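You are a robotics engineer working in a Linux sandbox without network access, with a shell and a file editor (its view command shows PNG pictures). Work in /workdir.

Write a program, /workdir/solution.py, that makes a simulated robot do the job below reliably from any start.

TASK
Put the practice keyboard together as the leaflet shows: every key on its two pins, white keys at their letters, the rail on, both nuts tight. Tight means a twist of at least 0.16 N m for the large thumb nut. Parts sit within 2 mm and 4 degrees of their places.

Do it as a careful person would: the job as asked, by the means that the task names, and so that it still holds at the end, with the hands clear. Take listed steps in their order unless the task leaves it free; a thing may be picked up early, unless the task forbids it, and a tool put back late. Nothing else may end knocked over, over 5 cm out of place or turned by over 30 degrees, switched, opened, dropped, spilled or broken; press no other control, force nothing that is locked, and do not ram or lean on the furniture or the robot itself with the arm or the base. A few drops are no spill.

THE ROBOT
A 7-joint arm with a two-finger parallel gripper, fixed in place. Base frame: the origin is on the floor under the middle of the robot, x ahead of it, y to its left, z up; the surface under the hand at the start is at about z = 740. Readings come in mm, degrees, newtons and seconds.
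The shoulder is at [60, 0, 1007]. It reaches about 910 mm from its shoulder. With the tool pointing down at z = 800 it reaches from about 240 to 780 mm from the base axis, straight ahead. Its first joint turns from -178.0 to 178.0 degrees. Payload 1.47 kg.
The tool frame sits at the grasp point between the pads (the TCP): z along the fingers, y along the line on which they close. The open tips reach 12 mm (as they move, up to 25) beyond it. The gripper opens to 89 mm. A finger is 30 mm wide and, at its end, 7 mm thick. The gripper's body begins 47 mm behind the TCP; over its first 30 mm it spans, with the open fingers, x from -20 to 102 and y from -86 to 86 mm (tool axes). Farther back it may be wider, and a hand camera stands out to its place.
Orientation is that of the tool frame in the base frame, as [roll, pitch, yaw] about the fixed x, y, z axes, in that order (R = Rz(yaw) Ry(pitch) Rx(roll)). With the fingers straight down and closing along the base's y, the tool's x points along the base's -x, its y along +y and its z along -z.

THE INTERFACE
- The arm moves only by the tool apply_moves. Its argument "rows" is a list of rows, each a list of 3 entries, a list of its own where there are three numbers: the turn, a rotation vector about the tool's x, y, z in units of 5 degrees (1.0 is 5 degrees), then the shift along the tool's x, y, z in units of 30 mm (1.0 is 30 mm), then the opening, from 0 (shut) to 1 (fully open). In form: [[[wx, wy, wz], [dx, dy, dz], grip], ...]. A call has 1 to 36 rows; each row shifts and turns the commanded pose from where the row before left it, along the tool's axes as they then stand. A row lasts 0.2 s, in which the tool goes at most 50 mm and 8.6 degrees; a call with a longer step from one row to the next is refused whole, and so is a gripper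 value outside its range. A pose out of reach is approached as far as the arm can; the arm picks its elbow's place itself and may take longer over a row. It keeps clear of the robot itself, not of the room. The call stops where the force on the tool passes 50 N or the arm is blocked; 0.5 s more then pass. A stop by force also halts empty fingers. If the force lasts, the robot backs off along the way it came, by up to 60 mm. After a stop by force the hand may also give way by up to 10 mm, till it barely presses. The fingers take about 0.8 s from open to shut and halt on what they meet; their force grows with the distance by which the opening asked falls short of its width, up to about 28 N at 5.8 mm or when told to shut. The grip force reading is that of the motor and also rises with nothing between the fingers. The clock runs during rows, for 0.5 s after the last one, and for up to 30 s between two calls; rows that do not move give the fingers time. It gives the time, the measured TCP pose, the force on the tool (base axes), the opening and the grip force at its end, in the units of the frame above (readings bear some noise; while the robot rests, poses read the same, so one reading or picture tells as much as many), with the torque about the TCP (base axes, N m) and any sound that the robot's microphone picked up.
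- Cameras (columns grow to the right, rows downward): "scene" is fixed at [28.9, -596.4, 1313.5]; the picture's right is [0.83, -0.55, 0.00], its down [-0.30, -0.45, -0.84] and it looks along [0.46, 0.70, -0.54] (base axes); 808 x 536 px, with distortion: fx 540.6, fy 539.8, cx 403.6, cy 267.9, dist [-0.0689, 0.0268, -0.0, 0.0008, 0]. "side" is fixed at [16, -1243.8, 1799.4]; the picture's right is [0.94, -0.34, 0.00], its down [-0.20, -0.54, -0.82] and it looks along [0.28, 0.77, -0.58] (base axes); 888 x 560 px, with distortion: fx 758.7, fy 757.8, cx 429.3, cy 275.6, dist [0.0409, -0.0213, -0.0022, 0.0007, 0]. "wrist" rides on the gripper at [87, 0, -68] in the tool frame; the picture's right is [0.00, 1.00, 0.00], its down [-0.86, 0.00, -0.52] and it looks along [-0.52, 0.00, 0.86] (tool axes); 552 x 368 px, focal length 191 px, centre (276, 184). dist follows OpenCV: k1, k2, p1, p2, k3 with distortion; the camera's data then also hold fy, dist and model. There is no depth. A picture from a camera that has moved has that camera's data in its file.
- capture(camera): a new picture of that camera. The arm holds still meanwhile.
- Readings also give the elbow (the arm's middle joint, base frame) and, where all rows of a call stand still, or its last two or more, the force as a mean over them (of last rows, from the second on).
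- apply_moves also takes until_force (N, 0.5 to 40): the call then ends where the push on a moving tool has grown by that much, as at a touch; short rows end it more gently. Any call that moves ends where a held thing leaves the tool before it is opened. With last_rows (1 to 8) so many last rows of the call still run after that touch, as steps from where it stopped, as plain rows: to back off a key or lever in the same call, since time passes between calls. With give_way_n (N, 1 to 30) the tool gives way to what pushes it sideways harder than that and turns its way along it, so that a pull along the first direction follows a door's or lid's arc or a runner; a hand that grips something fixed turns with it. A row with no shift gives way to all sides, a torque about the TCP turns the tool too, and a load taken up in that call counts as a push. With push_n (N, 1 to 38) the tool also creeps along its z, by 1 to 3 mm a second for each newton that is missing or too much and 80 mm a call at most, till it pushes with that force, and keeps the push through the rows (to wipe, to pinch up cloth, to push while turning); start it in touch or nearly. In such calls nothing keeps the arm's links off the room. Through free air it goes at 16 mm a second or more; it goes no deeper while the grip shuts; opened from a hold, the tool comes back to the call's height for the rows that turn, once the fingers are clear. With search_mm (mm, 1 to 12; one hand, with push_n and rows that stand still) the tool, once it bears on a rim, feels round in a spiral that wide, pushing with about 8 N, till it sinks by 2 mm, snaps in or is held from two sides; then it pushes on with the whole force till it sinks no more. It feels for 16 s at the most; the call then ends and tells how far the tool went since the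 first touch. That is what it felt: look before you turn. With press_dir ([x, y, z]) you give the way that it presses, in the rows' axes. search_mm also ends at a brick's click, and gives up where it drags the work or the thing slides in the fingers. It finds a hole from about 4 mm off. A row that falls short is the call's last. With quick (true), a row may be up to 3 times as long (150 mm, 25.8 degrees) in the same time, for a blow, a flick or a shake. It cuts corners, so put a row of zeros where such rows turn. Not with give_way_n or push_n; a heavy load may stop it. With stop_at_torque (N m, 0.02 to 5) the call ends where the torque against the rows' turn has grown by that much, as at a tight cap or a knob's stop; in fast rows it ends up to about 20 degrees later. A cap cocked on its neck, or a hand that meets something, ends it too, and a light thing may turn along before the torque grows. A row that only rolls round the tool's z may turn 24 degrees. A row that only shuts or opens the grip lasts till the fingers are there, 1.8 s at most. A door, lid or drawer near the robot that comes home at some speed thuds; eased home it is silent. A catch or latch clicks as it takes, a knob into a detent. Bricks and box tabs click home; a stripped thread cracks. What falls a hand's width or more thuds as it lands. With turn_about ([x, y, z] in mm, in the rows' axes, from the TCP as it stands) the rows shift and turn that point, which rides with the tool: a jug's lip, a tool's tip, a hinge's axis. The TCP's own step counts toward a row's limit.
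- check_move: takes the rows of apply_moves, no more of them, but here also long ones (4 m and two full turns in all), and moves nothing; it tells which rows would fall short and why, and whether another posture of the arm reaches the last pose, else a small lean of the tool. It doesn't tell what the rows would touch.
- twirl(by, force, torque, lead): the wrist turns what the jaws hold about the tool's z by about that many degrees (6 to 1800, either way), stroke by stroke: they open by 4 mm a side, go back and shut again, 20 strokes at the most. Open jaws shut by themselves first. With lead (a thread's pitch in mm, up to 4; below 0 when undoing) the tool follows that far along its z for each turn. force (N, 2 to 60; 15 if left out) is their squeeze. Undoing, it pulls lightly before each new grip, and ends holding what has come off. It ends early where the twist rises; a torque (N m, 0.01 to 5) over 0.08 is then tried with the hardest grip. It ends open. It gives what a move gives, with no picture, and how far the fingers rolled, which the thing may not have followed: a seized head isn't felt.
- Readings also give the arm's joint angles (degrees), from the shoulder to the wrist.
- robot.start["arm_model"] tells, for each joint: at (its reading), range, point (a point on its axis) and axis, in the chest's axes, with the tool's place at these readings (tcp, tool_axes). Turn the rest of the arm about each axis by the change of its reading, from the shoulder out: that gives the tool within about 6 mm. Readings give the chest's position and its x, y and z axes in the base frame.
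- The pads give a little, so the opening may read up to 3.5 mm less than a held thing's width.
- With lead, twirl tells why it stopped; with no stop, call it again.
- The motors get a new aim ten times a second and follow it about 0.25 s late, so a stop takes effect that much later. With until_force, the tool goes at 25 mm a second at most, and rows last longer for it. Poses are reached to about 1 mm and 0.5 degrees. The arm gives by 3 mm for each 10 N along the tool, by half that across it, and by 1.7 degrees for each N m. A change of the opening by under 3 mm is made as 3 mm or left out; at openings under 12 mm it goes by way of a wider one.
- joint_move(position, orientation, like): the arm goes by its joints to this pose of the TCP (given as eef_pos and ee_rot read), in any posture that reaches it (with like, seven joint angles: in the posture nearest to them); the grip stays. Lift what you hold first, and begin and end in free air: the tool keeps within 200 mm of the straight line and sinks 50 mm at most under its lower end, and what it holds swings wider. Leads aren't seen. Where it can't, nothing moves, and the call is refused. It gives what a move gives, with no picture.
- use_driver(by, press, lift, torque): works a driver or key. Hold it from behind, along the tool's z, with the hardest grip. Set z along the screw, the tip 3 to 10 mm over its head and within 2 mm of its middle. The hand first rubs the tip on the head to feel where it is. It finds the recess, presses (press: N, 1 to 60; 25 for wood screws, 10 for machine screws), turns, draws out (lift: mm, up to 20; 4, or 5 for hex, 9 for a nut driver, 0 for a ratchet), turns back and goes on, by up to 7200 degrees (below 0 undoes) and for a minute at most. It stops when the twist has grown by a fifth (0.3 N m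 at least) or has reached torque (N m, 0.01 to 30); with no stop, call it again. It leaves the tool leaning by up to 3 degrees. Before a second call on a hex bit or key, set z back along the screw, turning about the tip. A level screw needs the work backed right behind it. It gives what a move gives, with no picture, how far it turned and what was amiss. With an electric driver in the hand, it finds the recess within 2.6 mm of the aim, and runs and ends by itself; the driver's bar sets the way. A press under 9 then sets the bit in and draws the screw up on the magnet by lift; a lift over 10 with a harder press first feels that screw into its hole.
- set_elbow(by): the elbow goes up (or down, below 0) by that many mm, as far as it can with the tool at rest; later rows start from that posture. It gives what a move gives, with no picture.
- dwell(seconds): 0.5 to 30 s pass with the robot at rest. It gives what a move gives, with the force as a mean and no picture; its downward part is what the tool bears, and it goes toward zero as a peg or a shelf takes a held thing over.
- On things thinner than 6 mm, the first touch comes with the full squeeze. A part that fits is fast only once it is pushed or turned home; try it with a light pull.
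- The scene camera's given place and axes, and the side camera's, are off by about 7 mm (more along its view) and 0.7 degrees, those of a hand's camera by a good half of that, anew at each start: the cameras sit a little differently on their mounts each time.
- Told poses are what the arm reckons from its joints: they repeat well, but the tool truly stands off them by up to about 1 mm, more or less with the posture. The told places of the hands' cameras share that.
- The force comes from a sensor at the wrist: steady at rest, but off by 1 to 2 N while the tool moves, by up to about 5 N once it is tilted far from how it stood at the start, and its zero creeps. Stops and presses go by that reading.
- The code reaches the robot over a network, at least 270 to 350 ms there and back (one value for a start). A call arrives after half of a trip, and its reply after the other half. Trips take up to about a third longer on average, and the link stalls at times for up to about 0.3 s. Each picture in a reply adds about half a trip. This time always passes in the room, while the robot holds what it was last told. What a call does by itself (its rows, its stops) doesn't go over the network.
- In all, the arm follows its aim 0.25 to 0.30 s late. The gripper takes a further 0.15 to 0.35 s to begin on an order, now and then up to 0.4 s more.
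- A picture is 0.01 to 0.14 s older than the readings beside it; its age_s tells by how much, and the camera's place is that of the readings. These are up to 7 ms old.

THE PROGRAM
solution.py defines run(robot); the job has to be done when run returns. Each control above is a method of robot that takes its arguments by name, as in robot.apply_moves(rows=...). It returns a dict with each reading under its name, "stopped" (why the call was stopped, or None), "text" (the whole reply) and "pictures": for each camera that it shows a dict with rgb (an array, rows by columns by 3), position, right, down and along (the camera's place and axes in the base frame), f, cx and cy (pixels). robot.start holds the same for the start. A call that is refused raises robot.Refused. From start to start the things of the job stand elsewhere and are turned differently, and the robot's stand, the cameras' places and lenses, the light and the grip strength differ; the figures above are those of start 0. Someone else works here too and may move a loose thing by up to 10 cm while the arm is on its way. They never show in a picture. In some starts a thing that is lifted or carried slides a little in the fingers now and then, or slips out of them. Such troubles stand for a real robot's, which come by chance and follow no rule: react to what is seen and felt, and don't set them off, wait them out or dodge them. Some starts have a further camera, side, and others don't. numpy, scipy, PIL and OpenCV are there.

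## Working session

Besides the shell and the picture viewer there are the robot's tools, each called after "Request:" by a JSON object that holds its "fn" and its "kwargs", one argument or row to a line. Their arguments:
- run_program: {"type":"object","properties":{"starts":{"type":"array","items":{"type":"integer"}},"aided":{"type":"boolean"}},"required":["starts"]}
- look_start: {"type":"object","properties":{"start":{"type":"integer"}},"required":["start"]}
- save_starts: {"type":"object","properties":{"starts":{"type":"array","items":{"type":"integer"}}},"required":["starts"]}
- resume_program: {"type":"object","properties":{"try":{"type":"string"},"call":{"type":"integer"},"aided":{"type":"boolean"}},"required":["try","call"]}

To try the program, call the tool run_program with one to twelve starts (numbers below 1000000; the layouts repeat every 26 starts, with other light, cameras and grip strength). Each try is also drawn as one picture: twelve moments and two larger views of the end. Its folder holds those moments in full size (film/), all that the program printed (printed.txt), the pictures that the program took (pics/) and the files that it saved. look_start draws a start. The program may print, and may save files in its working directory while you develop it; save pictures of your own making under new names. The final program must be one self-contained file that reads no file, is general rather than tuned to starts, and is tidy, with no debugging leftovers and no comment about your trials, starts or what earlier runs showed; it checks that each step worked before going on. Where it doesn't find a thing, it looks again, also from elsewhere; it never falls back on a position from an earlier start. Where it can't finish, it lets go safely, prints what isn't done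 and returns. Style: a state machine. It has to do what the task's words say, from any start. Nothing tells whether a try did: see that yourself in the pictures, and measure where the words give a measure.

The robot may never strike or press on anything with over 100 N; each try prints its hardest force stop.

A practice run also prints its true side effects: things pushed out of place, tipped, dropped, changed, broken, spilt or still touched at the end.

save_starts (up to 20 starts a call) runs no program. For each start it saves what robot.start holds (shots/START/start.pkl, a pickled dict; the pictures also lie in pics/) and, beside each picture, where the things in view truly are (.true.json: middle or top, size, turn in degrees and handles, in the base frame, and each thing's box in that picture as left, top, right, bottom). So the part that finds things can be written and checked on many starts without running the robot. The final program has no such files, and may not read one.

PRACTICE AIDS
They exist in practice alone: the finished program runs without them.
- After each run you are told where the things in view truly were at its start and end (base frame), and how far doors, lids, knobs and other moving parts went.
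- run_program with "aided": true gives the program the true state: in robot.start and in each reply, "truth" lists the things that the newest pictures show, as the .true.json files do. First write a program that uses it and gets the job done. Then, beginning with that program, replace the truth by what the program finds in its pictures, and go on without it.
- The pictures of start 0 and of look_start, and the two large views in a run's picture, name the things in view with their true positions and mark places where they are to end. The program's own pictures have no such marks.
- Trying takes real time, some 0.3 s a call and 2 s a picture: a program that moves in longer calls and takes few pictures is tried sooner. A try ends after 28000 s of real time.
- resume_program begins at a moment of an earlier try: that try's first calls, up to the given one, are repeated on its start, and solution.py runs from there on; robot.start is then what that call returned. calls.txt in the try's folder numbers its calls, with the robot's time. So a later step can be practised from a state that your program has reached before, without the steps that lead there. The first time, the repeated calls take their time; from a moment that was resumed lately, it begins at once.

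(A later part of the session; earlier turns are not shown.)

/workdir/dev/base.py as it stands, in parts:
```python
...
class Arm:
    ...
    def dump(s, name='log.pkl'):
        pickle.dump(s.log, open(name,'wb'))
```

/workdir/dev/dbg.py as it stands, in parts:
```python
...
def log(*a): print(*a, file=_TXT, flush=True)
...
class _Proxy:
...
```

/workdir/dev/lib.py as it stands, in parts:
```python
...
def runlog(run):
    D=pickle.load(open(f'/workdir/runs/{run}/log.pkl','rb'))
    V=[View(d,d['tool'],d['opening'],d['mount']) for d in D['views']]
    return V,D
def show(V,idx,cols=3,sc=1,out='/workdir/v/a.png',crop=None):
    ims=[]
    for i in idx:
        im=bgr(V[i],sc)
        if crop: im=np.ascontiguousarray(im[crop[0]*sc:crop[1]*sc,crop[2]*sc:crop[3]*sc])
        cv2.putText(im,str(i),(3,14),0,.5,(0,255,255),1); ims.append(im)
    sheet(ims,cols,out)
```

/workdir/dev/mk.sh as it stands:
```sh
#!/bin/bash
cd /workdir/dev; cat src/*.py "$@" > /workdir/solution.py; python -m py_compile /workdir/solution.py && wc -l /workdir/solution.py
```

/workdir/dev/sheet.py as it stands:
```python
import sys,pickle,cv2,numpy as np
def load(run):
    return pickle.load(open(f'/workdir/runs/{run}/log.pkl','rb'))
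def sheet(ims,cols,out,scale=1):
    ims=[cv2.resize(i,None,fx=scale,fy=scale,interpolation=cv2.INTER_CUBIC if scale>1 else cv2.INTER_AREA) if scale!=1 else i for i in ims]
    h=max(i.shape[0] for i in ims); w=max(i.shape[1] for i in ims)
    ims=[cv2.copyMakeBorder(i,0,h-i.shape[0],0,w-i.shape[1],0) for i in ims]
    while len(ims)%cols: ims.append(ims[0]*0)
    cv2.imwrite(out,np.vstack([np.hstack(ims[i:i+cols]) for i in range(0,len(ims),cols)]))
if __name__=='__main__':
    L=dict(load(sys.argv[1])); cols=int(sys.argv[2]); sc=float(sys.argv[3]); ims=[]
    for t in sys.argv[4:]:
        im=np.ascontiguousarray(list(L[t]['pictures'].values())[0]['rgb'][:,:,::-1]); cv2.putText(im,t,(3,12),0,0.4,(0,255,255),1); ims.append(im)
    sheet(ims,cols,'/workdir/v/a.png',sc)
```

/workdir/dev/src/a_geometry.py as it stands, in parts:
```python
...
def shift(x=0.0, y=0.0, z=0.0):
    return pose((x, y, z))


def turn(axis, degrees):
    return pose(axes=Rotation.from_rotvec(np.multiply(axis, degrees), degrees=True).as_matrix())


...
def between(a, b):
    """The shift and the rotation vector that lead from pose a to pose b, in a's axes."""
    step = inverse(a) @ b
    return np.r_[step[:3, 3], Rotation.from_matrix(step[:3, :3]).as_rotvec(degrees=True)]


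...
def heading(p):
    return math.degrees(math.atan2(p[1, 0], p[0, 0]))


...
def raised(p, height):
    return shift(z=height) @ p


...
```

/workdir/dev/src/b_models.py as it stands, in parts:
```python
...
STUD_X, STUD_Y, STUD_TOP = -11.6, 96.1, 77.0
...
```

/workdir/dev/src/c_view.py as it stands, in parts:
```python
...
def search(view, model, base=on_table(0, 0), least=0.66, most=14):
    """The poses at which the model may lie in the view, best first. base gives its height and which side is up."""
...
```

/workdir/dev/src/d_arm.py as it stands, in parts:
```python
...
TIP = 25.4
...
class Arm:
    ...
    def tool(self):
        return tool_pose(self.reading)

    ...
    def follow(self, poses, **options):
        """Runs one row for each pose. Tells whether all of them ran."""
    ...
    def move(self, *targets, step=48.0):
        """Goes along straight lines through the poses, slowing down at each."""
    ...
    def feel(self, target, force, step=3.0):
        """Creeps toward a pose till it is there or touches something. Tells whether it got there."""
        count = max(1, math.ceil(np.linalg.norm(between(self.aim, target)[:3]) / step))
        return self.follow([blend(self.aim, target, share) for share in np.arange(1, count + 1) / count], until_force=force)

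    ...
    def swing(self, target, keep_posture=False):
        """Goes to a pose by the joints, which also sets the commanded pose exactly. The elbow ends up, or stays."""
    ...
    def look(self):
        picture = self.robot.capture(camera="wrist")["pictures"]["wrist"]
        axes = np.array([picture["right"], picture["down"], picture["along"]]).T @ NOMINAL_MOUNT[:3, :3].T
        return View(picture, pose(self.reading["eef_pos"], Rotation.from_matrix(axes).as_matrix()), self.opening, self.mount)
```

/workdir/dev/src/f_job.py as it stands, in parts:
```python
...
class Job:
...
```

```bash
cd /workdir/dev && cat src/d_arm.py src/e_plan.py
```

```text
# --------------------------------------------------------------------------------------------------- arm

FULL_OPENING = 88.8
TIP = 25.4


class Kinematics:
    """The arm's joints, to tell what it reaches with its elbow up."""

    def __init__(self, start):
        model, axes = start["arm_model"], np.array(start["chest axes"])
        self.zero, self.limits = np.radians(model["at"]), np.radians(model["range"])
        self.points = np.array(model["point"]) @ axes + start["chest position"]
        self.axes = np.array(model["axis"]) @ axes
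        self.axes /= np.linalg.norm(self.axes, axis=1, keepdims=True)
        self.tool, self.shoulder = tool_pose(start), self.points[1]

    def azimuth(self, at):
        return math.degrees(math.atan2(at[1, 3] - self.shoulder[1], at[0, 3] - self.shoulder[0]))

    def wrist(self, at):
        """About how far the last joint is turned at this pose of the tool."""
        return wrap(self.azimuth(at) - heading(at))

    def halfway(self, a, b):
        """The pose between two others that lies on the way round which the wrist can go."""
        swept = self.azimuth(b) - self.azimuth(a) - self.wrist(b) + self.wrist(a)
        level = pose(b[:3, 3], (turn(Z, -swept) @ b)[:3, :3])
        middle = blend(a, level, 0.5)
        return pose(middle[:3, 3], (turn(Z, swept / 2) @ middle)[:3, :3])

    def forward(self, joints):
        chain, points, axes = np.eye(4), [], []
        turns = Rotation.from_rotvec(self.axes * (joints - self.zero)[:, None]).as_matrix()
        for point, axis, turned in zip(self.points, self.axes, turns):
            points.append(place(chain, point))
            axes.append(chain[:3, :3] @ axis)
            chain = chain @ pose(point - turned @ point, turned)
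        return chain @ self.tool, np.array(points), np.array(axes)

    def solve(self, target):
        """The joint angles for a pose of the tool, or None if it is out of easy reach."""
        joints, free = np.radians([self.azimuth(target), 12, 0, 108, 0, 58, self.wrist(target)]), [0, 1, 3, 4, 5, 6]
        for _ in range(25):
            tool, points, axes = self.forward(joints)
            error = np.r_[(target[:3, 3] - tool[:3, 3]) / 300, Rotation.from_matrix(target[:3, :3] @ tool[:3, :3].T).as_rotvec()]
            if np.abs(error).max() < 1e-3:
                inside = (joints > self.limits[:, 0] + 0.1).all() and (joints < self.limits[:, 1] - 0.1).all()
                return np.degrees(joints) if inside and joints[3] > math.radians(40) else None
            jacobian = np.vstack([np.cross(axes, tool[:3, 3] - points).T / 300, axes.T])[:, free]
            step = jacobian.T @ np.linalg.solve(jacobian @ jacobian.T + 1e-4 * np.eye(6), error)
            joints[free] += step * min(1.0, 0.4 / np.abs(step).max())
        return None

    def reaches(self, *targets):
        return all(self.solve(target) is not None for target in targets)


def tool_pose(reading):
    return pose(reading["eef_pos"], Rotation.from_euler("xyz", reading["ee_rot"], degrees=True).as_matrix())


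def blend(a, b, share):
    """The pose that lies this share of the way from a to b."""
    return a @ twist(between(a, b) * share)


class Arm:
    """Moves the tool between poses, and keeps track of the pose that was last commanded."""

    def __init__(self, robot):
        self.robot, self.reading = robot, robot.start
        self.kinematics = Kinematics(robot.start)
        self.aim, self.asked = self.tool, FULL_OPENING
        self.mount = NOMINAL_MOUNT

    @property
    def tool(self):
        return tool_pose(self.reading)

    @property
    def opening(self):
        return self.reading["opening"]

    @property
    def force(self):
        return np.array(self.reading["contact_force"])

    def follow(self, poses, **options):
        """Runs one row for each pose. Tells whether all of them ran."""
        for first in range(0, len(poses), 36):
            path = [self.aim, *poses[first:first + 36]]
            steps = [between(a, b) for a, b in zip(path, path[1:])]
            rows = [[(step[3:] / 5).tolist(), (step[:3] / 30).tolist(), self.asked / FULL_OPENING] for step in steps]
            self.reading = self.robot.apply_moves(rows=rows, **options)
            self.aim = path[-1]
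            if self.reading["stopped"] or self.strayed():
                fine = [blend(a, b, share) for a, b in zip(path, path[1:]) for share in np.linspace(0, 1, 11)]
                self.aim = min(fine, key=lambda at: np.linalg.norm(between(at, self.tool)))
                if self.strayed():
                    self.aim = self.tool
                return False
        return True

    def strayed(self):
        miss = between(self.aim, self.tool)
        return np.linalg.norm(miss[:3]) > 3 or np.linalg.norm(miss[3:]) > 2

    def move(self, *targets, step=48.0):
        """Goes along straight lines through the poses, slowing down at each."""
        poses = []
        for a, b in zip([self.aim, *targets], targets):
            way = between(a, b)
            count = math.ceil(1.5 * max(np.linalg.norm(way[:3]) / step, np.linalg.norm(way[3:]) / 8.4, 0.1))
            poses += [blend(a, b, share * share * (3 - 2 * share)) for share in np.arange(1, count + 1) / count] + [b]
        return self.follow(poses)

    def feel(self, target, force, step=3.0):
        """Creeps toward a pose till it is there or touches something. Tells whether it got there."""
        count = max(1, math.ceil(np.linalg.norm(between(self.aim, target)[:3]) / step))
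        return self.follow([blend(self.aim, target, share) for share in np.arange(1, count + 1) / count], until_force=force)

    def search(self, force, width):
        """Presses straight down, feels round for the hole, and pushes on till it sinks no more."""
        self.follow([self.aim] * 3, push_n=force, search_mm=width, press_dir=(-self.aim[2, :3]).tolist())
        self.aim = self.tool

    def rise(self, height):
        """Goes straight up till the TCP is at least this high over the table."""
        return self.aim[2, 3] >= TABLE_Z + height or self.move(raised(self.aim, TABLE_Z + height - self.aim[2, 3]), step=25)

    def grip(self, opening):
        """Sets the opening, and waits till the fingers are there or press on something."""
        self.asked = opening
        for _ in range(3):
            self.follow([self.aim] * 2)
            if abs(self.opening - opening) < 2 or (self.opening > opening and self.reading["grip_force"] > 15):
                break

    def swing(self, target, keep_posture=False):
        """Goes to a pose by the joints, which also sets the commanded pose exactly. The elbow ends up, or stays."""
        joints = self.reading["joint angles"] if keep_posture else self.kinematics.solve(target).tolist()
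        self.reading = self.robot.joint_move(
            position=target[:3, 3].tolist(), like=joints,
            orientation=Rotation.from_matrix(target[:3, :3]).as_euler("xyz", degrees=True).tolist())
        self.aim = self.tool if self.reading["stopped"] else target
        return not self.reading["stopped"]

    def look(self):
        picture = self.robot.capture(camera="wrist")["pictures"]["wrist"]
        axes = np.array([picture["right"], picture["down"], picture["along"]]).T @ NOMINAL_MOUNT[:3, :3].T
        return View(picture, pose(self.reading["eef_pos"], Rotation.from_matrix(axes).as_matrix()), self.opening, self.mount)


# ---------------------------------------------------------------------------------------------- planning

HOVER = 72.0
TRAVEL = 135.0
CARRY = 90.0


def box_points(box, spacing):
    return grid(*(np.linspace(low, high, 1 + math.ceil((high - low) / spacing)) for low, high in zip(*box)))


@lru_cache
def hand_points(opening):
    """Points all over the fingers, the gripper's body, the camera and the wrist, in the tool's axes."""
    rises, thickness = np.arange(0, 73, 4), ((0, 11, 12, 37, 38, 49, 63, 72), (7, 7, 13, 13, 18, 18, 31, 50))
    finger = np.vstack([grid(np.linspace(-15, 15, 5), opening / 2 + np.array([0, outer]), TIP - rise)
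                        for rise, outer in zip(rises, np.interp(rises, *thickness))])
    body = [box_points(((-20, -55, -77), (40, 55, -47)), 25), box_points(((40, -45, -100), (104, 45, -47)), 25),
            box_points(((-50, -55, -230), (50, 55, -77)), 30)]
    return np.vstack([finger, finger * (1, -1, 1), *body])


def clearance(points, solids):
    return min((distance_to(solid, points).min() for solid in solids), default=np.inf)


@dataclass(eq=False)
class Step:
    """One part to be put on. Its poses are given in the frame: where it ends, and where the fingers let go of it.
    The fingers take it at grip_x along it, with their tips grip_z over its underside. It slides on from the height top."""
    name: str
    rest: np.ndarray
    release: np.ndarray
    top: float
    grip_x: float
    grip_z: float

    @property
    def model(self):
        return MODELS[self.name]

    @property
    def title(self):
        return self.name if self.name in (RAIL, NUT) else f"{self.name} key"


def leaflet_steps():
    """The black keys, the white keys from C to B, the rail and the nuts."""
    steps = []
    for seat in BLACK_SEATS + WHITE_SEATS:
        if seat.letter == SHARP:
            height, dip, grip_x, grip_z = 31.0, 0.0, 3.0, 17.0
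        else:
            height, dip, grip_x, grip_z = (42.0, 2.0, -2.0, 19.0) if seat.letter in "EF" else (37.5, 1.2, -2.0, 19.0)
        steps.append(Step(seat.letter, shift(seat.x, seat.y, KEY_REST), shift(seat.x, seat.y, height) @ turn(Y, -dip),
                          PIN_TOP, grip_x, grip_z))
    rail = shift(STUD_X, 0, CHEEK_TOP) @ turn(Z, 90)
    steps.append(Step(RAIL, rail, raised(rail, 4), STUD_TOP, 0.0, 6.0))
    for y in (STUD_Y, -STUD_Y):
        steps.append(Step(NUT, shift(STUD_X, y, CHEEK_TOP + RAIL_HEIGHT), shift(STUD_X, y, STUD_TOP - 4), STUD_TOP, 0.0, 3.0))
    return steps


@dataclass(eq=False)
class Grasp:
    """The tool's pose on a part. With a direct grasp the part can be put on; with others it can only be set down."""
    part: Part
    hold: np.ndarray
    width: float
    direct: bool

    @property
    def tool(self):
        return self.part.at @ self.hold

    @property
    def opening(self):
        return self.width + 7


def possible_grasps(part, step):
    """The direct grasps first, then ever more slanted and off-centre ones."""
    def hold(x, z, spin, pitch=0, roll=0):
        return turn(Z, spin) @ shift(x, 0, z) @ DOWN @ turn(Y, pitch) @ turn(X, roll) @ shift(z=-TIP)

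    width = {RAIL: RAIL_WIDTH, NUT: 2 * NUT_RADIUS}.get(part.name, KEY_WIDTH)
    spins = range(0, 360, 15 if part.name == NUT else 180)
    yield [Grasp(part, hold(step.grip_x, step.grip_z, spin), width, True)
           for spin in (spins if part.name in (RAIL, NUT) else [0])]
    offsets = [0] if part.name == NUT else [0, -30, 30, -60, 60]
    for pitch, roll in ((0, 0), (10, 0), (20, 0), (30, 0), (30, 12), (30, 20)):
        height = 3 + 15 * math.sin(math.radians(pitch)) + (width / 2 + 10) * math.sin(math.radians(roll))
        for x in offsets:
            yield [Grasp(part, hold(x, height, spin, p, r), width, False)
                   for spin in spins for p in {pitch, -pitch} for r in {roll, -roll}]


class Bench:
    """What is known of the things on the table, and the ways between them."""

    def __init__(self, kinematics):
        self.kinematics = kinematics
        self.frame, self.leaflet, self.parts, self.done = None, None, [], []

    @property
    def keyboard(self):
        return [(self.frame, FRAME)] + [(self.frame @ step.rest, step.model) for step in self.done]

    @property
    def furniture(self):
        return [] if self.leaflet is None else [(self.leaflet, LEAFLET)]

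    def solids(self, but=None):
        return self.keyboard + [part.solid for part in self.parts if part is not but]

    def has_room(self, tool, grasp):
        """Whether the hand can come down to this pose from above."""
        points = np.vstack([place(raised(tool, height), hand_points(grasp.opening)) for height in (0, 20, HOVER)])
        return (points[:, 2].min() > TABLE_Z + 1.5 and clearance(points, self.furniture) > 10
                and clearance(points[points[:, 2] < TABLE_Z + 100], self.solids(but=grasp.part)) > 1.5
                and self.kinematics.reaches(tool, raised(tool, CARRY)))

    def plan_grasp(self, parts, step):
        """The best grasp on any of these parts, or None."""
        for choices in zip(*(possible_grasps(part, step) for part in parts)):
            choices = sorted(sum(choices, []), key=lambda grasp: abs(self.kinematics.wrist(grasp.tool))
                             + np.linalg.norm(grasp.tool[:3, 3] - self.frame[:3, 3]))
            for grasp in choices:
                if self.has_room(grasp.tool, grasp):
                    return grasp
        return None

    def free_spot(self, grasp, step):
        """A clear place beside the frame where a held part can be set down and then taken with a direct grasp."""
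        part, side = grasp.part, np.sign(between(self.frame, grasp.part.at)[1])
        outline = np.vstack([box_points(box, 10) for box in part.model.boxes])
        solids = self.solids(but=part) + self.furniture
        for spin, x, s, y in product((0, 180), (20, 70, -30), (side, -side), range(180, 420, 10)):
            spot = Part(part.name, self.frame @ shift(x, s * y) @ turn(Z, spin))
            if clearance(place(spot.at, outline), solids) > 20 \
                    and self.has_room(spot.at @ grasp.hold, grasp) \
                    and any(self.has_room(spot.at @ direct.hold, grasp) for direct in next(possible_grasps(spot, step))):
                return spot.at
        return None

    def route(self, start, end, opening, load=np.zeros((0, 3))):
        """The poses on the way between two poses over the table: straight if that is clear of the leaflet, else
        round its front. load: points of what is carried, in the tool's axes."""
        def in_front(at, x):
            local = between(self.frame, at)
            return pose(place(self.frame, (min(local[0], x), *local[1:3])), at[:3, :3])

        points = np.vstack([hand_points(round(opening)), load])
        best = None
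        for x in (np.inf, 100, 50, 0, -50):
            a, b = in_front(start, x), in_front(end, x)
            way = [a, self.kinematics.halfway(a, b), b, end] if abs(self.kinematics.wrist(a) - self.kinematics.wrist(b)) > 100 else [a, b, end]
            passed = [blend(p, q, share) for p, q in zip([start] + way, way) for share in np.linspace(0, 1, 9)]
            room = clearance(np.vstack([place(at, points) for at in passed]), self.furniture)
            if best is None or room > best[0] + 1:
                best = room, [q for p, q in zip([start] + way, way) if np.abs(between(p, q)).max() > 0.01]
            if room > 20:
                break
        return best[1]

    def note(self, view):
        """Takes in what a view shows. Parts that should show clearly in it but don't are forgotten."""
        found = find_parts(view, self.frame)
        kept = []
        for part in self.parts:
            core = place(part.at, part.model.core)
            twins = [new for new in found if new.overlaps(part)]
            if twins:
                for new in twins:
                    if new.name is None and part.name in HEAD_OFFSET:
                        new.name = part.name
                if all(new.trust < part.trust - 0.25 and np.abs(between(new.at, part.at)).max() < 15 for new in twins):
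                    kept.append(part)
            elif view.sees(core, self.keyboard).mean() < 0.7 or colour_score(view, part.model, part.at[None])[0] > 0.55:
                kept.append(part)
        self.parts = distinct(kept + found)
```

```bash
cd /workdir/dev && cat src/f_job.py dbg.py res.py lib.py
```

```text
# --------------------------------------------------------------------------------------------------- job

class State(Enum):
    FIND_FRAME = auto()
    CALIBRATE = auto()
    SURVEY = auto()
    CHOOSE = auto()
    APPROACH = auto()
    PICK = auto()
    SET_DOWN = auto()
    CARRY = auto()
    PUT_ON = auto()
    CHECK = auto()
    TIGHTEN = auto()
    RETREAT = auto()
    END = auto()


class Job:
    def __init__(self, robot):
        self.robot, self.arm = robot, Arm(robot)
        self.bench = Bench(self.arm.kinematics)
        self.todo, self.grasp, self.surveys, self.tries = leaflet_steps(), None, 0, 0

    @property
    def step(self):
        return self.todo[0]

    def run(self, state=State.FIND_FRAME):
        while state is not State.END:
            state = getattr(self, state.name.lower())()

    def travel(self, target):
        """Takes the empty hand to a pose over the table."""
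        arm = self.arm
        arm.rise(TRAVEL)
        over = raised(target, max(0.0, TABLE_Z + TRAVEL - target[2, 3]))
        return arm.move(*self.bench.route(arm.aim, over, arm.asked), target) and arm.swing(target)

    def view_pose(self, x, y, height, pitch):
        at = self.bench.frame @ shift(x, y, height) @ DOWN @ turn(Y, pitch)
        inward = (self.arm.kinematics.shoulder - at[:3, 3]) * (1, 1, 0)
        for _ in range(20):
            if self.arm.kinematics.reaches(at):
                break
            at = shift(*(0.025 * inward)) @ at
        return at

    def find_frame(self):
        arm, kinematics = self.arm, self.arm.kinematics
        start = kinematics.azimuth(arm.tool)
        for azimuth in (start, 0, 40, -40, 80, -80):
            arm.swing(on_table(*kinematics.shoulder[:2], azimuth) @ shift(380, 0, 340) @ DOWN @ turn(Y, 28))
            for guess in search(arm.look(), FRAME, most=1):
                self.bench.frame = guess
                arm.move(self.view_pose(0, 0, 220, 20))
                view = arm.look()
                fits = [fit([view], FRAME, at, (8, 8, 6, 0.5, 0.5, 4), (8, 5, 3, 1.5)) for at in search(view, FRAME, most=3)]
                best = max(fits, key=lambda found: found.match, default=None)
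                if best and best.match > 0.6:
                    self.bench.frame = on_table(*best.at[:2, 3], heading(best.at))
                    return State.CALIBRATE
        return State.RETREAT

    def calibrate(self):
        arm, views = self.arm, []
        for x, y, spin in ((-20, 20, 90), (30, 0, 0), (-20, -20, -90), (-40, 0, 0)):
            arm.move(self.bench.frame @ shift(x, y, 130) @ turn(Z, spin) @ DOWN)
            views.append(arm.look())
        found = fit(views, FRAME, self.bench.frame, (8, 8, 0, 0.1, 0.1, 2), (12, 9, 6, 4, 2.5, 1.5, 1.5),
                    mount=NOMINAL_MOUNT, mount_spread=(5, 5, 5, 0.7, 0.7, 0.7))
        log("  cal", round(found.match, 2), between(NOMINAL_MOUNT, found.mount), found.at[:3, 3], heading(found.at))
        arm.mount, self.bench.frame = found.mount, found.at
        return State.SURVEY

    def survey(self):
        arm, bench = self.arm, self.bench
        if self.surveys >= 6:
            return State.RETREAT
        arm.asked = FULL_OPENING
        height, pitch = ((270, 26), (340, 32), (230, 15))[self.surveys % 3]
        for y in (0, 200, 430, -200, -430):
            self.travel(self.view_pose(0, y, height + 40 * (y == 0), pitch))
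            view = arm.look()
            if bench.leaflet is None:
                fits = [fit([view], LEAFLET, at, (6, 0, 0, 0, 0, 2), (6, 3, 1.5)) for at in search(view, LEAFLET, most=3, least=0.8)]
                bench.leaflet = next((found.at for found in fits if found.match > 0.8 and found.count > 15), None)
            bench.note(view)
        self.surveys += 1
        log("  leaflet", None if bench.leaflet is None else between(bench.frame, bench.leaflet)[[0, 1, 5]].round())
        log("  ", *[f"{p.name}{between(bench.frame, p.at)[[0, 1, 5]].round().astype(int).tolist()}{p.trust:.1f}" for p in bench.parts])
        return State.CHOOSE

    def choose(self):
        if not self.todo:
            return State.RETREAT
        self.tries += 1
        if self.tries > 8:
            return State.RETREAT
        self.grasp = self.bench.plan_grasp([part for part in self.bench.parts if part.name == self.step.name], self.step)
        if self.grasp:
            log("  grasp", self.grasp.direct, between(DOWN, self.grasp.hold), between(self.bench.frame, self.grasp.part.at)[[0, 1, 5]])
        return State.APPROACH if self.grasp else State.SURVEY

    def track(self, view, part):
        """Measures a part again near where it was. Tells whether it is still there."""
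        found = fit([view], part.model, part.at, (4, 4, 0, 0, 0, 3 * (part.name != NUT)), (8, 5, 3, 1.5), self.bench.solids(but=part))
        score = colour_score(view, part.model, found.at[None])[0]
        log("  track", between(part.at, found.at)[[0, 1, 5]], round(found.match, 2), found.count, round(score, 2))
        if found.match < 0.6:
            return False
        part.at = found.at
        return True

    def approach(self):
        arm, bench, grasp = self.arm, self.bench, self.grasp
        arm.asked = grasp.opening + 12
        self.travel(raised(grasp.tool, HOVER))
        view = arm.look()
        if self.track(view, grasp.part):
            return State.PICK
        return self.look_around()

    def look_around(self):
        arm, bench = self.arm, self.bench
        x, y = between(bench.frame, arm.aim)[:2]
        arm.asked = FULL_OPENING if arm.aim[2, 3] > TABLE_Z + 100 else arm.asked
        arm.rise(TRAVEL)
        arm.asked = FULL_OPENING
        self.travel(self.view_pose(min(x, 60) - 20, y, 260, 24))
        bench.note(arm.look())
        return State.CHOOSE

    def pick(self):
        arm, grasp = self.arm, self.grasp
        arm.asked = grasp.opening
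        arm.move(raised(grasp.tool, 35))
        arm.swing(raised(grasp.tool, 33), keep_posture=True)
        reached = arm.feel(grasp.tool, 6, 5)
        log("  down", reached, between(grasp.tool, arm.tool), arm.opening)
        if not (reached and self.track(arm.look(), grasp.part)):
            return self.look_around()
        arm.grip(0)
        log("  grip", arm.opening, arm.reading["grip_force"], arm.force)
        if abs(arm.opening - grasp.width) > 3:
            arm.grip(grasp.opening)
            return self.look_around()
        centred = between(grasp.tool, arm.tool)
        grasp.hold = grasp.hold @ shift(centred[0], 0, centred[2]) @ turn(Y, centred[4])
        return State.CARRY if grasp.direct else State.SET_DOWN

    def bring(self, target):
        """Lifts the held part and takes it over the table to a pose. Tells whether it is still held."""
        arm, grasp = self.arm, self.grasp
        load = place(inverse(grasp.hold), np.vstack([box_points(box, 20) for box in grasp.part.model.boxes]))
        up = raised(arm.aim, CARRY - ((arm.aim @ inverse(grasp.hold))[2, 3] - TABLE_Z))
        over = raised(target, CARRY - (target[2, 3] - TABLE_Z)) @ grasp.hold
        arrived = arm.move(up, *self.bench.route(up, over, grasp.width, load), target @ grasp.hold, step=35)
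        log("  brought", arrived, arm.reading["stopped"], arm.opening, arm.force, arm.reading["joint angles"])
        return arrived and arm.opening > grasp.width - 4

    def set_down(self):
        arm, grasp = self.arm, self.grasp
        spot = self.bench.free_spot(grasp, self.step)
        if spot is None:
            arm.grip(grasp.opening)
            return State.RETREAT
        if not self.bring(raised(spot, 15)):
            return self.look_around()
        arm.feel(raised(spot, -3) @ grasp.hold, 3, 2)
        log("  set", between(spot, arm.tool @ inverse(grasp.hold)), arm.force)
        arm.grip(grasp.opening)
        grasp.part.at = spot
        return State.CHOOSE

    def carry(self):
        grasp, step = self.grasp, self.step
        if step.name in (RAIL, NUT):
            spin = turn(Z, heading(grasp.hold))
            grasp.part.at, grasp.hold = grasp.part.at @ spin, inverse(spin) @ grasp.hold
        if not self.bring(self.bench.frame @ raised(step.rest, step.top + 10 - step.rest[2, 3])):
            return self.look_around()
        return State.PUT_ON

    def put_on(self):
        arm, bench, grasp, step = self.arm, self.bench, self.grasp, self.step
        for attempt in range(3):
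            view = arm.look()
            expected = view.tool @ inverse(grasp.hold)
            held = fit([view], step.model, expected, (4, 0.5, 2, 0.5, 2, 0.5 * (step.name != NUT)), (8, 6, 4, 2.5, 1.5))
            log("  hand", between(expected, held.at), round(held.match, 2), held.count)
            if held.match > 0.5:
                grasp.hold = inverse(held.at) @ view.tool
            frame = fit([view], FRAME, bench.frame, (1.5, 1.5, 1, 0.1, 0.1, 0.3), (2.5, 1.5), [(held.at, step.model), *bench.keyboard[1:]])
            log("  frame", between(bench.frame, frame.at), round(frame.match, 2), frame.count)
            release = frame.at @ step.release
            start = raised(release, step.top + 6 - step.release[2, 3])
            arm.swing(start @ grasp.hold, keep_posture=True)
            log("  over", between(start, arm.tool @ inverse(grasp.hold)))
            reached = arm.feel(release @ grasp.hold, 6, 2.5)
            miss = between(release, arm.tool @ inverse(grasp.hold))
            log("  insert", reached, miss, arm.force, arm.reading["torque"], arm.opening)
            if not reached and miss[2] > 2 and step.name != NUT:
                arm.search(6, 3)
                miss = between(release, arm.tool @ inverse(grasp.hold))
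                log("  search", miss, arm.force, arm.reading["torque"], arm.opening, arm.reading["stopped"])
            if miss[2] < 3 or step.name == NUT:
                break
            arm.look()
            arm.move(raised(start, 4) @ grasp.hold, step=10)
        bench.parts.remove(grasp.part)
        if step.name == NUT:
            return State.TIGHTEN
        arm.grip(grasp.width + 5)
        log("  released", arm.opening, arm.force)
        return State.CHECK

    def check(self):
        arm, bench, step = self.arm, self.bench, self.step
        arm.move(raised(arm.aim, 45), step=20)
        arm.grip(40)
        view = arm.look()
        rest = bench.frame @ step.rest
        for spread, reaches in (((0.5, 0.5, 0.5, 0.5, 0.3, 0.3), (1.5,)), ((2, 1, 6, 1, 3, 1), (6, 4, 2.5, 1.5))):
            found = fit([view], step.model, rest, spread, reaches, bench.keyboard)
            log("  rest", between(rest, found.at), round(found.match, 2), found.count)
        bench.done.append(self.todo.pop(0))
        self.tries = 0
        return State.CHOOSE

    def tighten(self):
        arm = self.arm
        for _ in range(5):
            arm.reading = self.robot.twirl(by=1800, force=15, torque=0.25, lead=1.0)
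            log("  twirl", arm.reading["text"], [k for k in arm.reading])
            arm.aim, arm.asked = arm.tool, arm.opening
            if arm.reading["stopped"] or "tight" in arm.reading["text"]:
                break
        return State.CHECK

    def retreat(self):
        self.arm.rise(200)
        for step in self.todo:
            print(f"Not done: {step.title}")
        return State.END


def run(robot):
    Job(robot).run()


# ---- development hooks
import pickle as _pk, base64 as _b64
np.set_printoptions(precision=2, suppress=True, linewidth=170)
_LOG, _SNAP, _RESUME = [], [], None
_look = Arm.look
_TXT = open('log.txt', 'w')
def log(*a): print(*a, file=_TXT, flush=True)
def _dbg_look(self):
    v = _look(self)
    _LOG.append(dict(rgb=v.rgb.astype(np.uint8), f=v.focal, cx=v.centre[0] + .5, cy=v.centre[1] + .5, tool=v.tool, opening=v.opening, mount=self.mount, clock=self.reading['clock'], truth=self.robot.truth))
    log(f'   [pic {len(_LOG) - 1}]')
    return v
Arm.look = _dbg_look
class _Proxy:
    def __init__(self, robot): self._r, self.n, self.start, self.Refused, self.truth = robot, 0, robot.start, robot.Refused, None
    def __getattr__(self, name):
        f = getattr(self._r, name)
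        def g(**k):
            self.n += 1; r = f(**k)
            self.truth = r.pop('truth', None)
            if r.get('stopped'): log(f'    <{name}: {r["stopped"][:110]}>')
            snd = [l for l in r['text'].split('\n') if 'sound' in l or 'heard' in l]
            if snd: log('    <sound>', snd)
            return r
        return g
def _enc(o, seen):
    if id(o) in seen: return ('ref', seen[id(o)])
    if isinstance(o, State): return ('state', o.name)
    if isinstance(o, _Proxy): return ('robot',)
    if type(o).__name__ in ('Job', 'Arm', 'Bench', 'Kinematics', 'Step', 'Grasp', 'Part'):
        seen[id(o)] = k = len(seen)
        return ('obj', k, type(o).__name__, {a: _enc(b, seen) for a, b in vars(o).items() if a != 'reading'})
    if isinstance(o, list): return ('list', [_enc(x, seen) for x in o])
    return ('raw', o.copy() if hasattr(o, 'copy') else o)
def _dec(e, seen, robot):
    if e[0] == 'ref': return seen[e[1]]
    if e[0] == 'state': return State[e[1]]
    if e[0] == 'robot': return robot
    if e[0] == 'list': return [_dec(x, seen, robot) for x in e[1]]
    if e[0] == 'raw': return e[1]
    o = seen[e[1]] = object.__new__(globals()[e[2]]); vars(o).update({a: _dec(b, seen, robot) for a, b in e[3].items()}); return o
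def _hook(name):
    f = getattr(Job, name)
    def g(self):
        _SNAP.append((name.upper(), self.robot.n, self.arm.reading['clock'], _pk.dumps(_enc(self, {}))))
        log(f"#{self.robot.n} {self.arm.reading['clock']:.0f}s {name.upper()}", self.todo[0].name if self.todo else '')
        return f(self)
    setattr(Job, name, g)
for _s in State:
    if hasattr(Job, _s.name.lower()): _hook(_s.name.lower())
def run(robot):
    robot = _Proxy(robot); job = Job(robot)
    try:
        if _RESUME:
            state, n, blob = _RESUME; fresh = job
            job = _dec(_pk.loads(_b64.b64decode(blob)), {}, robot); job.arm.reading = robot.start; robot.n = n
            for a, b in ((job, fresh), (job.arm, fresh.arm), (job.bench, fresh.bench)):
                for k, v in vars(b).items(): vars(a).setdefault(k, v)
            if 'experiment' in globals(): experiment(job)
            else: job.run(State[state])
        else:
            job.run()
    finally:
        _pk.dump(dict(views=_LOG, frame=job.bench.frame, leaflet=job.bench.leaflet, snaps=_SNAP), open('log.pkl', 'wb'))
# usage: res.py RUN CALL [extra.py]  -> builds solution.py that resumes at the snapshot taken at that call count
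import sys,pickle,base64,subprocess
S=pickle.load(open(f'/workdir/runs/{sys.argv[1]}/log.pkl','rb'))['snaps']
s=[x for x in S if x[1]==int(sys.argv[2])][0]
open('/tmp/res_tail.py','w').write(f"\n_RESUME = ({s[0]!r}, {s[1]}, {base64.b64encode(s[3])!r})\n")
subprocess.run(['/workdir/dev/mk.sh','dbg.py','/tmp/res_tail.py',*sys.argv[3:]]); print(s[:3])
import glob,pickle,sys
exec(''.join(open(f).read() for f in sorted(glob.glob('/workdir/dev/src/*.py'))))
np.set_printoptions(precision=2,suppress=True,linewidth=160)
from sheet import sheet
STARTS=[0,1,2,5,7,10,15,17,19,20,21,24]
def mkview(d,mount=NOMINAL_MOUNT):
    p=d['pictures']['wrist']; A=np.array([p['right'],p['down'],p['along']]).T
    R=Rotation.from_matrix(A@NOMINAL_MOUNT[:3,:3].T).as_matrix()
    return View(p,pose(d['eef_pos'],R),d['opening'],mount)
def logs(s): return dict(pickle.load(open(f'/workdir/runs/005_start{s}/log.pkl','rb'))), pickle.load(open(f'/workdir/runs/005_start{s}/truth.pkl','rb'))
def bgr(v,sc=1):
    im=np.ascontiguousarray(v.rgb[:,:,::-1]).astype(np.uint8)
    return cv2.resize(im,None,fx=sc,fy=sc,interpolation=cv2.INTER_CUBIC) if sc!=1 else im
def draw(im,v,model,at,sc,solids=(),reach=1.5):
    seen,ok,tg,n=v.find_edges(at,model.edges,reach,[(at,model),*solids]); uv=v.project(place(at,model.edges[:,:3]))
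    for p,q,o,s in zip(uv,tg,ok,seen):
        if s:
            e=np.linalg.norm(p-q); p=((p+.5)*sc-.5).round().astype(int)
            cv2.circle(im,tuple(map(int,p)),1,(255,0,255) if not o else (0,255,0) if e<.6 else (0,0,255),-1)
    return im
def outline(im,v,sc):
    c,_=cv2.findContours(cv2.resize((~v.clear).astype(np.uint8),None,fx=sc,fy=sc,interpolation=cv2.INTER_NEAREST),cv2.RETR_LIST,cv2.CHAIN_APPROX_NONE); cv2.drawContours(im,c,-1,(255,255,0),1); return im
def runlog(run):
    D=pickle.load(open(f'/workdir/runs/{run}/log.pkl','rb'))
    V=[View(d,d['tool'],d['opening'],d['mount']) for d in D['views']]
    return V,D
def show(V,idx,cols=3,sc=1,out='/workdir/v/a.png',crop=None):
    ims=[]
    for i in idx:
        im=bgr(V[i],sc)
        if crop: im=np.ascontiguousarray(im[crop[0]*sc:crop[1]*sc,crop[2]*sc:crop[3]*sc])
        cv2.putText(im,str(i),(3,14),0,.5,(0,255,255),1); ims.append(im)
    sheet(ims,cols,out)
```

```bash
cd /workdir && cat runs/011_start0/log.txt | tail -75 | cut -c1-330
```

```text
   [pic 69]
   [pic 70]
   [pic 71]
   [pic 72]
   [pic 73]
  leaflet [220.  33.   9.]
   nut[128, -145, 9]3.1
584 CHOOSE nut
  grasp True [  0.    0.  -28.4   0.    0.    0. ] [ 128.34 -145.31    8.6 ]
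584 APPROACH nut
   [pic 74]
  track [-1.37 -1.98 -0.  ] 0.82 27 0.25
592 PICK nut
  down True [ 0.28  0.24 -0.2  -0.1   0.1   0.  ] 32.0
   [pic 75]
  track [-0.61 -0.2  -0.  ] 0.82 27 0.4
  grip 24.8 27.8 [-0.1 -0.1 -0.4]
599 CARRY nut
  brought True None 24.8 [ 0.3 -0.2 -1.3] [1.4, 4.0, 1.7, 131.9, 0.2, 43.9, 11.5]
603 PUT_ON nut
   [pic 76]
  hand [-2.41 -0.16 -1.99  0.05  0.59 -0.  ] 0.8 24
  frame [ 0.03 -0.66  0.74 -0.01 -0.02  0.01] 0.82 50
  over [-0.32 -0.37 -0.75  0.22 -0.03  0.19]
  insert True [ 0.08  0.3   0.74  0.22 -0.03  0.19] [-0.4 -0.1  1.7] [0.01, 0.11, 0.0] 24.8
606 TIGHTEN nut
  twirl clock: 670.4
eef_pos: [501.9, 24.4, 841.4]
ee_rot: [-179.2, -0.1, -148.6]
contact_force: [0.6, 0.2, -0.7]
mean force: [0.72, 0.25, -0.56]
torque: [-0.03, 0.11, -0.02]
opening: 37.2
grip_force: 0.1
joint angles: [9.6, 5.6, -6.2, 133.1, -0.2, 41.1, 152.2]
elbow: [140.0, 7.8, 1294.1]
chest position: [-0.1, 0.1, 1007.1]
chest axes: [[1.0, 0.0, 0.0], [0.0, 1.0, 0.0], [0.0, 0.0, 1.0]]
fingers rolled: 1040.0
strokes: 7 ['stopped', 'text', 'clock', 'eef_pos', 'ee_rot', 'contact_force', 'mean force', 'torque', 'opening', 'grip_force', 'joint angles', 'elbow', 'chest position', 'chest axes', 'fingers rolled', 'strokes', 'truth', 'pictures']
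  twirl clock: 732.1
eef_pos: [502.9, 24.8, 838.8]
ee_rot: [-179.7, -0.3, -149.3]
contact_force: [0.5, -0.2, -0.7]
mean force: [0.68, -0.27, -0.75]
torque: [0.04, 0.1, -0.01]
opening: 35.2
grip_force: 0.0
joint angles: [10.3, 6.3, -7.0, 132.5, 0.5, 41.4, 152.3]
elbow: [144.0, 8.8, 1292.0]
chest position: [-0.1, 0.1, 1007.1]
chest axes: [[1.0, 0.0, 0.0], [0.0, 1.0, 0.0], [0.0, 0.0, 1.0]]
fingers rolled: 900.0
strokes: 6 ['stopped', 'text', 'clock', 'eef_pos', 'ee_rot', 'contact_force', 'mean force', 'torque', 'opening', 'grip_force', 'joint angles', 'elbow', 'chest position', 'chest axes', 'fingers rolled', 'strokes', 'truth', 'pictures']
  twirl clock: 769.0
eef_pos: [502.6, 24.7, 838.1]
ee_rot: [179.9, -0.5, -103.1]
contact_force: [0.3, -0.3, -0.7]
mean force: [0.14, -0.59, -0.62]
torque: [0.05, 0.07, -0.01]
opening: 35.2
grip_force: 0.0
joint angles: [8.0, 6.4, -4.6, 132.5, 0.1, 41.3, 106.4]
elbow: [144.0, 8.0, 1292.0]
chest position: [-0.1, 0.1, 1007.1]
chest axes: [[1.0, 0.0, 0.0], [0.0, 1.0, 0.0], [0.0, 0.0, 1.0]]
fingers rolled: 321.0
strokes: 4
stopped: the twist at the wrist rose to the torque asked for ['stopped', 'text', 'clock', 'eef_pos', 'ee_rot', 'contact_force', 'mean force', 'torque', 'opening', 'grip_force', 'joint angles', 'elbow', 'chest position', 'chest axes', 'fingers rolled', 'strokes', 'truth', 'pictures']
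769 CHECK nut
   [pic 77]
  rest [ 0.11  0.43  0.24 -0.01  0.01  0.  ] 0.74 17
  rest [ 0.01  0.68  0.19 -0.09  0.87 -0.  ] 0.86 19
773 CHOOSE 
773 RETREAT 
```

```bash
cd /workdir && ls runs/011_start0 runs/011_start0/film | head -40; cat dev/mk.sh; ls dev; tail -25 runs/011_start0/calls.txt | cut -c1-200
```

```text
runs/011_start0:
calls.txt
film
film.png
log.pkl
log.txt
pics
printed.txt
solution.py

runs/011_start0/film:
00_0s.png
01_27s.png
02_55s.png
03_101s.png
04_131s.png
05_166s.png
06_210s.png
07_270s.png
08_337s.png
09_466s.png
10_577s.png
11_775s.png
#!/bin/bash
cd /workdir/dev; cat src/*.py "$@" > /workdir/solution.py; python -m py_compile /workdir/solution.py && wc -l /workdir/solution.py
ba.py
base.py
cal.pkl
cams0.pkl
cams_frame.pkl
col.pkl
dbg.py
e1.py
e2.py
efit.py
ex1.py
ex2.py
ex3.py
geo.py
kin.py
kp.pkl
lay.py
lib.py
m1.py
m2.py
mk.sh
res.py
sheet.py
src
t1.py
t10.py
t2.py
t3.py
t4.py
t5.py
t6.py
t7.py
t8.py
t9.py
u1.py
u2.py
u3.py
u4.py
u5.py
u6.py
u7.py
w1.py
w10.py
w2.py
w3.py
w4.py
w5.py
w6.py
w7.py
w8.py
w9.py
x1.py
290 574.8 s apply_moves
291 576.6 s joint_move
292 577.0 s capture
293 582.2 s apply_moves
294 583.9 s joint_move
295 584.2 s capture
296 590.2 s apply_moves
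297 591.7 s joint_move
298 592.0 s capture
299 593.6 s apply_moves
300 594.7 s joint_move
301 597.0 s apply_moves
302 597.3 s capture
303 599.1 s apply_moves
304 603.0 s apply_moves
305 603.3 s capture
306 604.6 s joint_move
307 606.5 s apply_moves
308 670.4 s twirl
309 732.1 s twirl
310 769.0 s twirl
311 770.9 s apply_moves
312 772.7 s apply_moves
313 773.0 s capture
314 775.0 s apply_moves
```

View /workdir/start0/pics/000_scene.png

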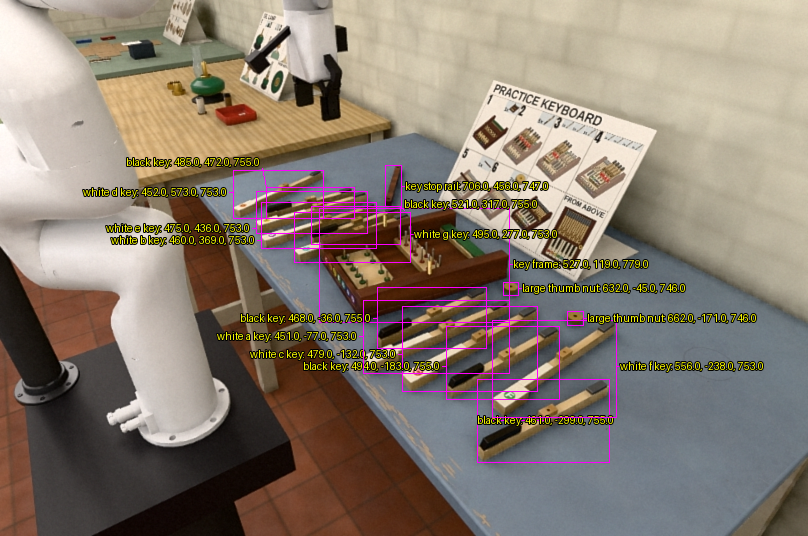

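```bash
cd /workdir && grep -v -E '^(eef_pos|ee_rot|contact_force|mean force|torque|opening|grip_force|joint angles|elbow|chest)' runs/011_start0/log.txt | grep -n -A32 'CHOOSE rail' | cut -c1-200 | tail -70
```

```text
297:443 CHOOSE rail
298-  grasp False [-64.41   0.   -30.62   0.    10.     0.  ] [124.11 362.63  58.69]
299-443 APPROACH rail
300-   [pic 59]
301-  track [-1.39 -3.05 -0.16] 1.0 69 0.69
302-450 PICK rail
303-  down True [ 0.07 -0.29 -0.17  0.08  0.1   0.13] 22.4
304-   [pic 60]
305-  track [-1.15  0.   -0.05] 1.0 61 0.64
306-  grip 14.8 27.8 [ 0.  -0.1 -0.4]
307-458 SET_DOWN rail
308-  brought True None 14.8 [ 0.   0.3 -0.7] [51.4, 25.8, -16.3, 118.7, -0.4, 29.0, 46.3]
309-  set [-0.07 -0.11 -0.7  -0.04  0.06 -0.17] [0.2 0.  0.3]
310:468 CHOOSE rail
311-  grasp True [  0.    0.  -31.4   0.    0.    0. ] [ 20. 180.   0.]
312-468 APPROACH rail
313-   [pic 61]
314-  track [ 1.29  0.75 -0.07] 1.0 94 0.86
315-474 PICK rail
316-  down True [ 0.07  0.19  0.11 -0.14 -0.06  0.04] 22.0
317-   [pic 62]
318-  track [ 0.26 -0.56 -0.03] 0.93 83 0.43
319-  grip 14.8 28.2 [ 0.3  0.  -0.3]
320-481 CARRY rail
321-  brought True None 14.8 [ 0.  -0.1 -0.9] [6.7, 8.6, 8.2, 125.7, -2.0, 45.7, -65.4]
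322-488 PUT_ON rail
323-   [pic 63]
324-  hand [-0.07  0.05  0.56  0.03  0.07  0.1 ] 0.71 56
325-  frame [-0.73 -0.57  0.07 -0.09  0.05  0.03] 0.93 93
326-  over [ 0.01 -0.   -0.17 -0.06  0.17  0.16]
327-  insert True [-0.63  0.21  0.63 -0.06  0.17  0.16] [ 0.3  0.2 -0.9] [-0.03, 0.04, -0.02] 14.8
328-  released 20.0 [ 0.2  0.3 -0.7]
329-494 CHECK rail
330-   [pic 64]
331-  rest [-0.13  0.62 -0.   -0.16  0.05  0.13] 0.56 43
332-  rest [-1.1   0.85  2.72 -0.15  0.82  0.21] 0.77 61
333-498 CHOOSE nut
334-  grasp True [  0.    0.  -28.4   0.   -0.   15. ] [ 177.24 -268.02    8.6 ]
335-498 APPROACH nut
336-   [pic 65]
337-  track [-1.84  1.72  0.  ] 0.86 30 0.25
338-506 PICK nut
339-  down True [-0.38  0.31 -0.3  -0.1  -0.1  -0.2 ] 32.0
340-   [pic 66]
341-  track [-1.2  -0.46 -0.  ] 0.83 29 0.19
342-  grip 24.0 27.8 [ 0.4  0.  -0.4]
```

```bash
cd /workdir && grep -v -E '^(contact_force|mean force|grip_force|joint angles|elbow|chest)' runs/011_start10/log.txt | tail -75 | cut -c1-150; sed -n 268,282p runs/011_start0/calls.txt
```

```text
557 APPROACH nut
   [pic 74]
  track [ 0.7   0.57 -0.  ] 0.82 28 0.25
564 PICK nut
  down True [ 0.    0.03 -0.2   0.    0.2  -0.1 ] 32.0
   [pic 75]
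  track [-0.27  1.07  0.  ] 0.79 27 0.2
  grip 24.0 27.3 [-0.5  0.1  0.7]
572 CARRY nut
  brought True None 24.0 [-0.3  0.1  0.3] [11.1, 10.6, 14.8, 123.9, -3.7, 45.7, 28.3]
577 PUT_ON nut
   [pic 76]
  hand [-0.79 -0.01 -1.24 -0.01  0.55 -0.  ] 0.79 22
  frame [-0.14 -0.05  0.17  0.   -0.01 -0.03] 0.85 51
  over [-0.19  0.58  0.63  0.13 -0.16 -0.2 ]
  insert True [ 0.86 -0.22  1.92  0.13 -0.26 -0.2 ] [-1.3 -0.5  3.6] [-0.03, -0.04, 0.02] 23.2
580 TIGHTEN nut
  twirl clock: 600.1
eef_pos: [493.5, 207.2, 843.3]
ee_rot: [179.7, -0.5, 50.0]
torque: [-0.03, -0.08, 0.02]
opening: 0.0
fingers rolled: 130.0
strokes: 2
stopped: the grip shut on nothing ['stopped', 'text', 'clock', 'eef_pos', 'ee_rot', 'contact_force', 'mean force', 'torque', 'opening', 'grip_force', 
600 CHECK nut
   [pic 77]
  rest [-0.07 -0.28  0.2   0.02 -0.    0.  ] 0.1 2
  rest [-3.59  0.33  2.18  0.1  -0.94 -0.  ] 0.3 10
604 CHOOSE nut
  grasp False [ -4.34   7.52 -32.    20.91 -12.07 118.57] [ 296.57 -148.93   -0.23]
604 APPROACH nut
   [pic 78]
  track [1.19 0.04 0.  ] 0.82 28 1.0
617 PICK nut
  down True [-0.7   0.48 -0.06  0.07 -0.   -0.09] 32.0
   [pic 79]
  track [0.72 1.25 0.  ] 0.79 27 0.66
  grip 23.2 28.0 [-0.6  0.3  0.6]
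624 SET_DOWN nut
  brought True None 23.2 [-0.4  0.3  0.2] [-11.4, 15.6, -3.4, 132.1, 39.1, 33.1, 72.0]
  set [-0.04 -0.58 -0.   -0.01 -0.1  -0.17] [-0.4  0.3  0.8]
635 CHOOSE nut
  grasp True [  0.    0.  -28.4   0.   -0.   15. ] [  20. -180.    0.]
635 APPROACH nut
   [pic 80]
  track [-2.23 -1.89  0.  ] 0.79 27 0.25
644 PICK nut
  down True [ 0.5  -0.12 -0.2   0.04  0.01 -0.07] 32.4
   [pic 81]
  track [-0.   -0.27  0.  ] 0.82 28 0.81
  grip 24.8 27.7 [0.  0.2 0.9]
652 CARRY nut
  brought True None 24.8 [-0.2  0.1  0.3] [-3.0, 2.4, 5.0, 134.0, -0.4, 43.5, 2.0]
655 PUT_ON nut
   [pic 82]
  hand [-1.36  0.07 -1.06 -0.01  0.46 -0.  ] 0.79 23
  frame [-0.4  -0.15  0.07 -0.01 -0.01 -0.04] 0.79 52
  over [ 0.03  0.19 -0.31  0.04  0.26  0.01]
  insert False [-0.07  0.19  2.69  0.04  0.26  0.01] [-0.5  0.   1.3] [-0.01, -0.02, 0.02] 24.8
659 TIGHTEN nut
  twirl clock: 678.9
eef_pos: [494.2, 15.7, 847.6]
ee_rot: [179.6, -0.5, 29.9]
torque: [-0.01, -0.03, 0.02]
opening: 0.0
fingers rolled: 150.0
strokes: 2
stopped: the grip shut on nothing ['stopped', 'text', 'clock', 'eef_pos', 'ee_rot', 'contact_force', 'mean force', 'torque', 'opening', 'grip_force', 
679 CHECK nut
   [pic 83]
  rest [ 0.03 -0.05  0.03 -0.01 -0.01  0.  ] 0.14 3
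  rest [-1.27 -0.9   5.31 -0.18  0.09  0.  ] 0.79 26
683 CHOOSE 
683 RETREAT 
268 508.2 s apply_moves
269 509.2 s joint_move
270 511.5 s apply_moves
271 511.8 s capture
272 513.7 s apply_moves
273 519.8 s apply_moves
274 520.1 s capture
275 521.4 s joint_move
276 523.0 s apply_moves
277 543.7 s twirl
278 545.6 s apply_moves
279 547.5 s apply_moves
280 547.8 s capture
281 551.6 s apply_moves
282 553.1 s joint_move
```

```bash
cd /workdir/dev && python - <<'E'
from lib import *
V,D=runlog('011_start0')
print(D['frame'][:3,3],heading(D['frame']))
print([ (t['name'],t.get('middle') or t.get('top')) for t in D['views'][67]['truth'] if 'nut' in t['name'] or 'frame' in t['name']] if D['views'][67].get('truth') else None)
open('n_head.py','w').write(f"\nFR=np.array({D['frame'].tolist()})\nMO=np.array({V[67].tool.shape and D['views'][67]['mount'].tolist()})\n")
show(V,[65,66,67,68,76,77],3,1)
E
cat > n1.py <<'E'
def tr(job):
    job.arm.look()
    return [(t['name'][:12], t.get('middle') or t.get('top'), t.get('turn')) for t in job.robot.truth or [] if 'nut' in t['name']]
def rel(job):
    return between(FR @ shift(STUD_X, STUD_Y, 0), job.arm.tool)[:3] - (0, 0, TIP + 3)
def run(robot):
    robot = _Proxy(robot); job = Job(robot); arm = job.arm
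    arm.asked = 0; arm.mount = MO
    start = arm.tool
    log('start', rel(job), tr(job))
    for dx, dy in ((0, 0), (1, 0), (-1, 0), (0, 1), (0, -1), (2, 0), (-2, 0), (0, 2), (0, -2), (5, 0)):
        a = shift(dx, dy, -2) @ start
        arm.swing(a, keep_posture=True)
        ok = arm.feel(raised(a, -10), 5, 1.0)
        log((dx, dy), ok, rel(job), arm.force, arm.reading['torque'], arm.opening)
        arm.move(a, step=10)
    a = shift(2, 0, -2) @ start
    arm.swing(a, keep_posture=True)
    arm.feel(raised(a, -10), 5, 1.0)
    arm.search(6, 3)
    log('search', rel(job), arm.force, arm.reading['text'][-300:], tr(job))
    for i in range(3):
        arm.follow([arm.aim @ turn(Z, 10 * k) for k in range(1, 6)], push_n=5)
        log('roll', rel(job), arm.force, arm.reading['torque'], arm.reading['joint angles'][6])
        arm.aim = arm.tool
    a = arm.aim
    ok = arm.feel(raised(a, 5), 4, 1.0)
    log('pull', ok, rel(job), arm.force, tr(job))
    _pk.dump(dict(views=_LOG), open('log.pkl', 'wb'))
E
./mk.sh dbg.py n_head.py n1.py
```

```text
[528.3  118.58 740.  ] -8.595811820568732
[('key frame', None), ('large thumb nut', None), ('large thumb nut', None)]
1192 /workdir/solution.py
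```

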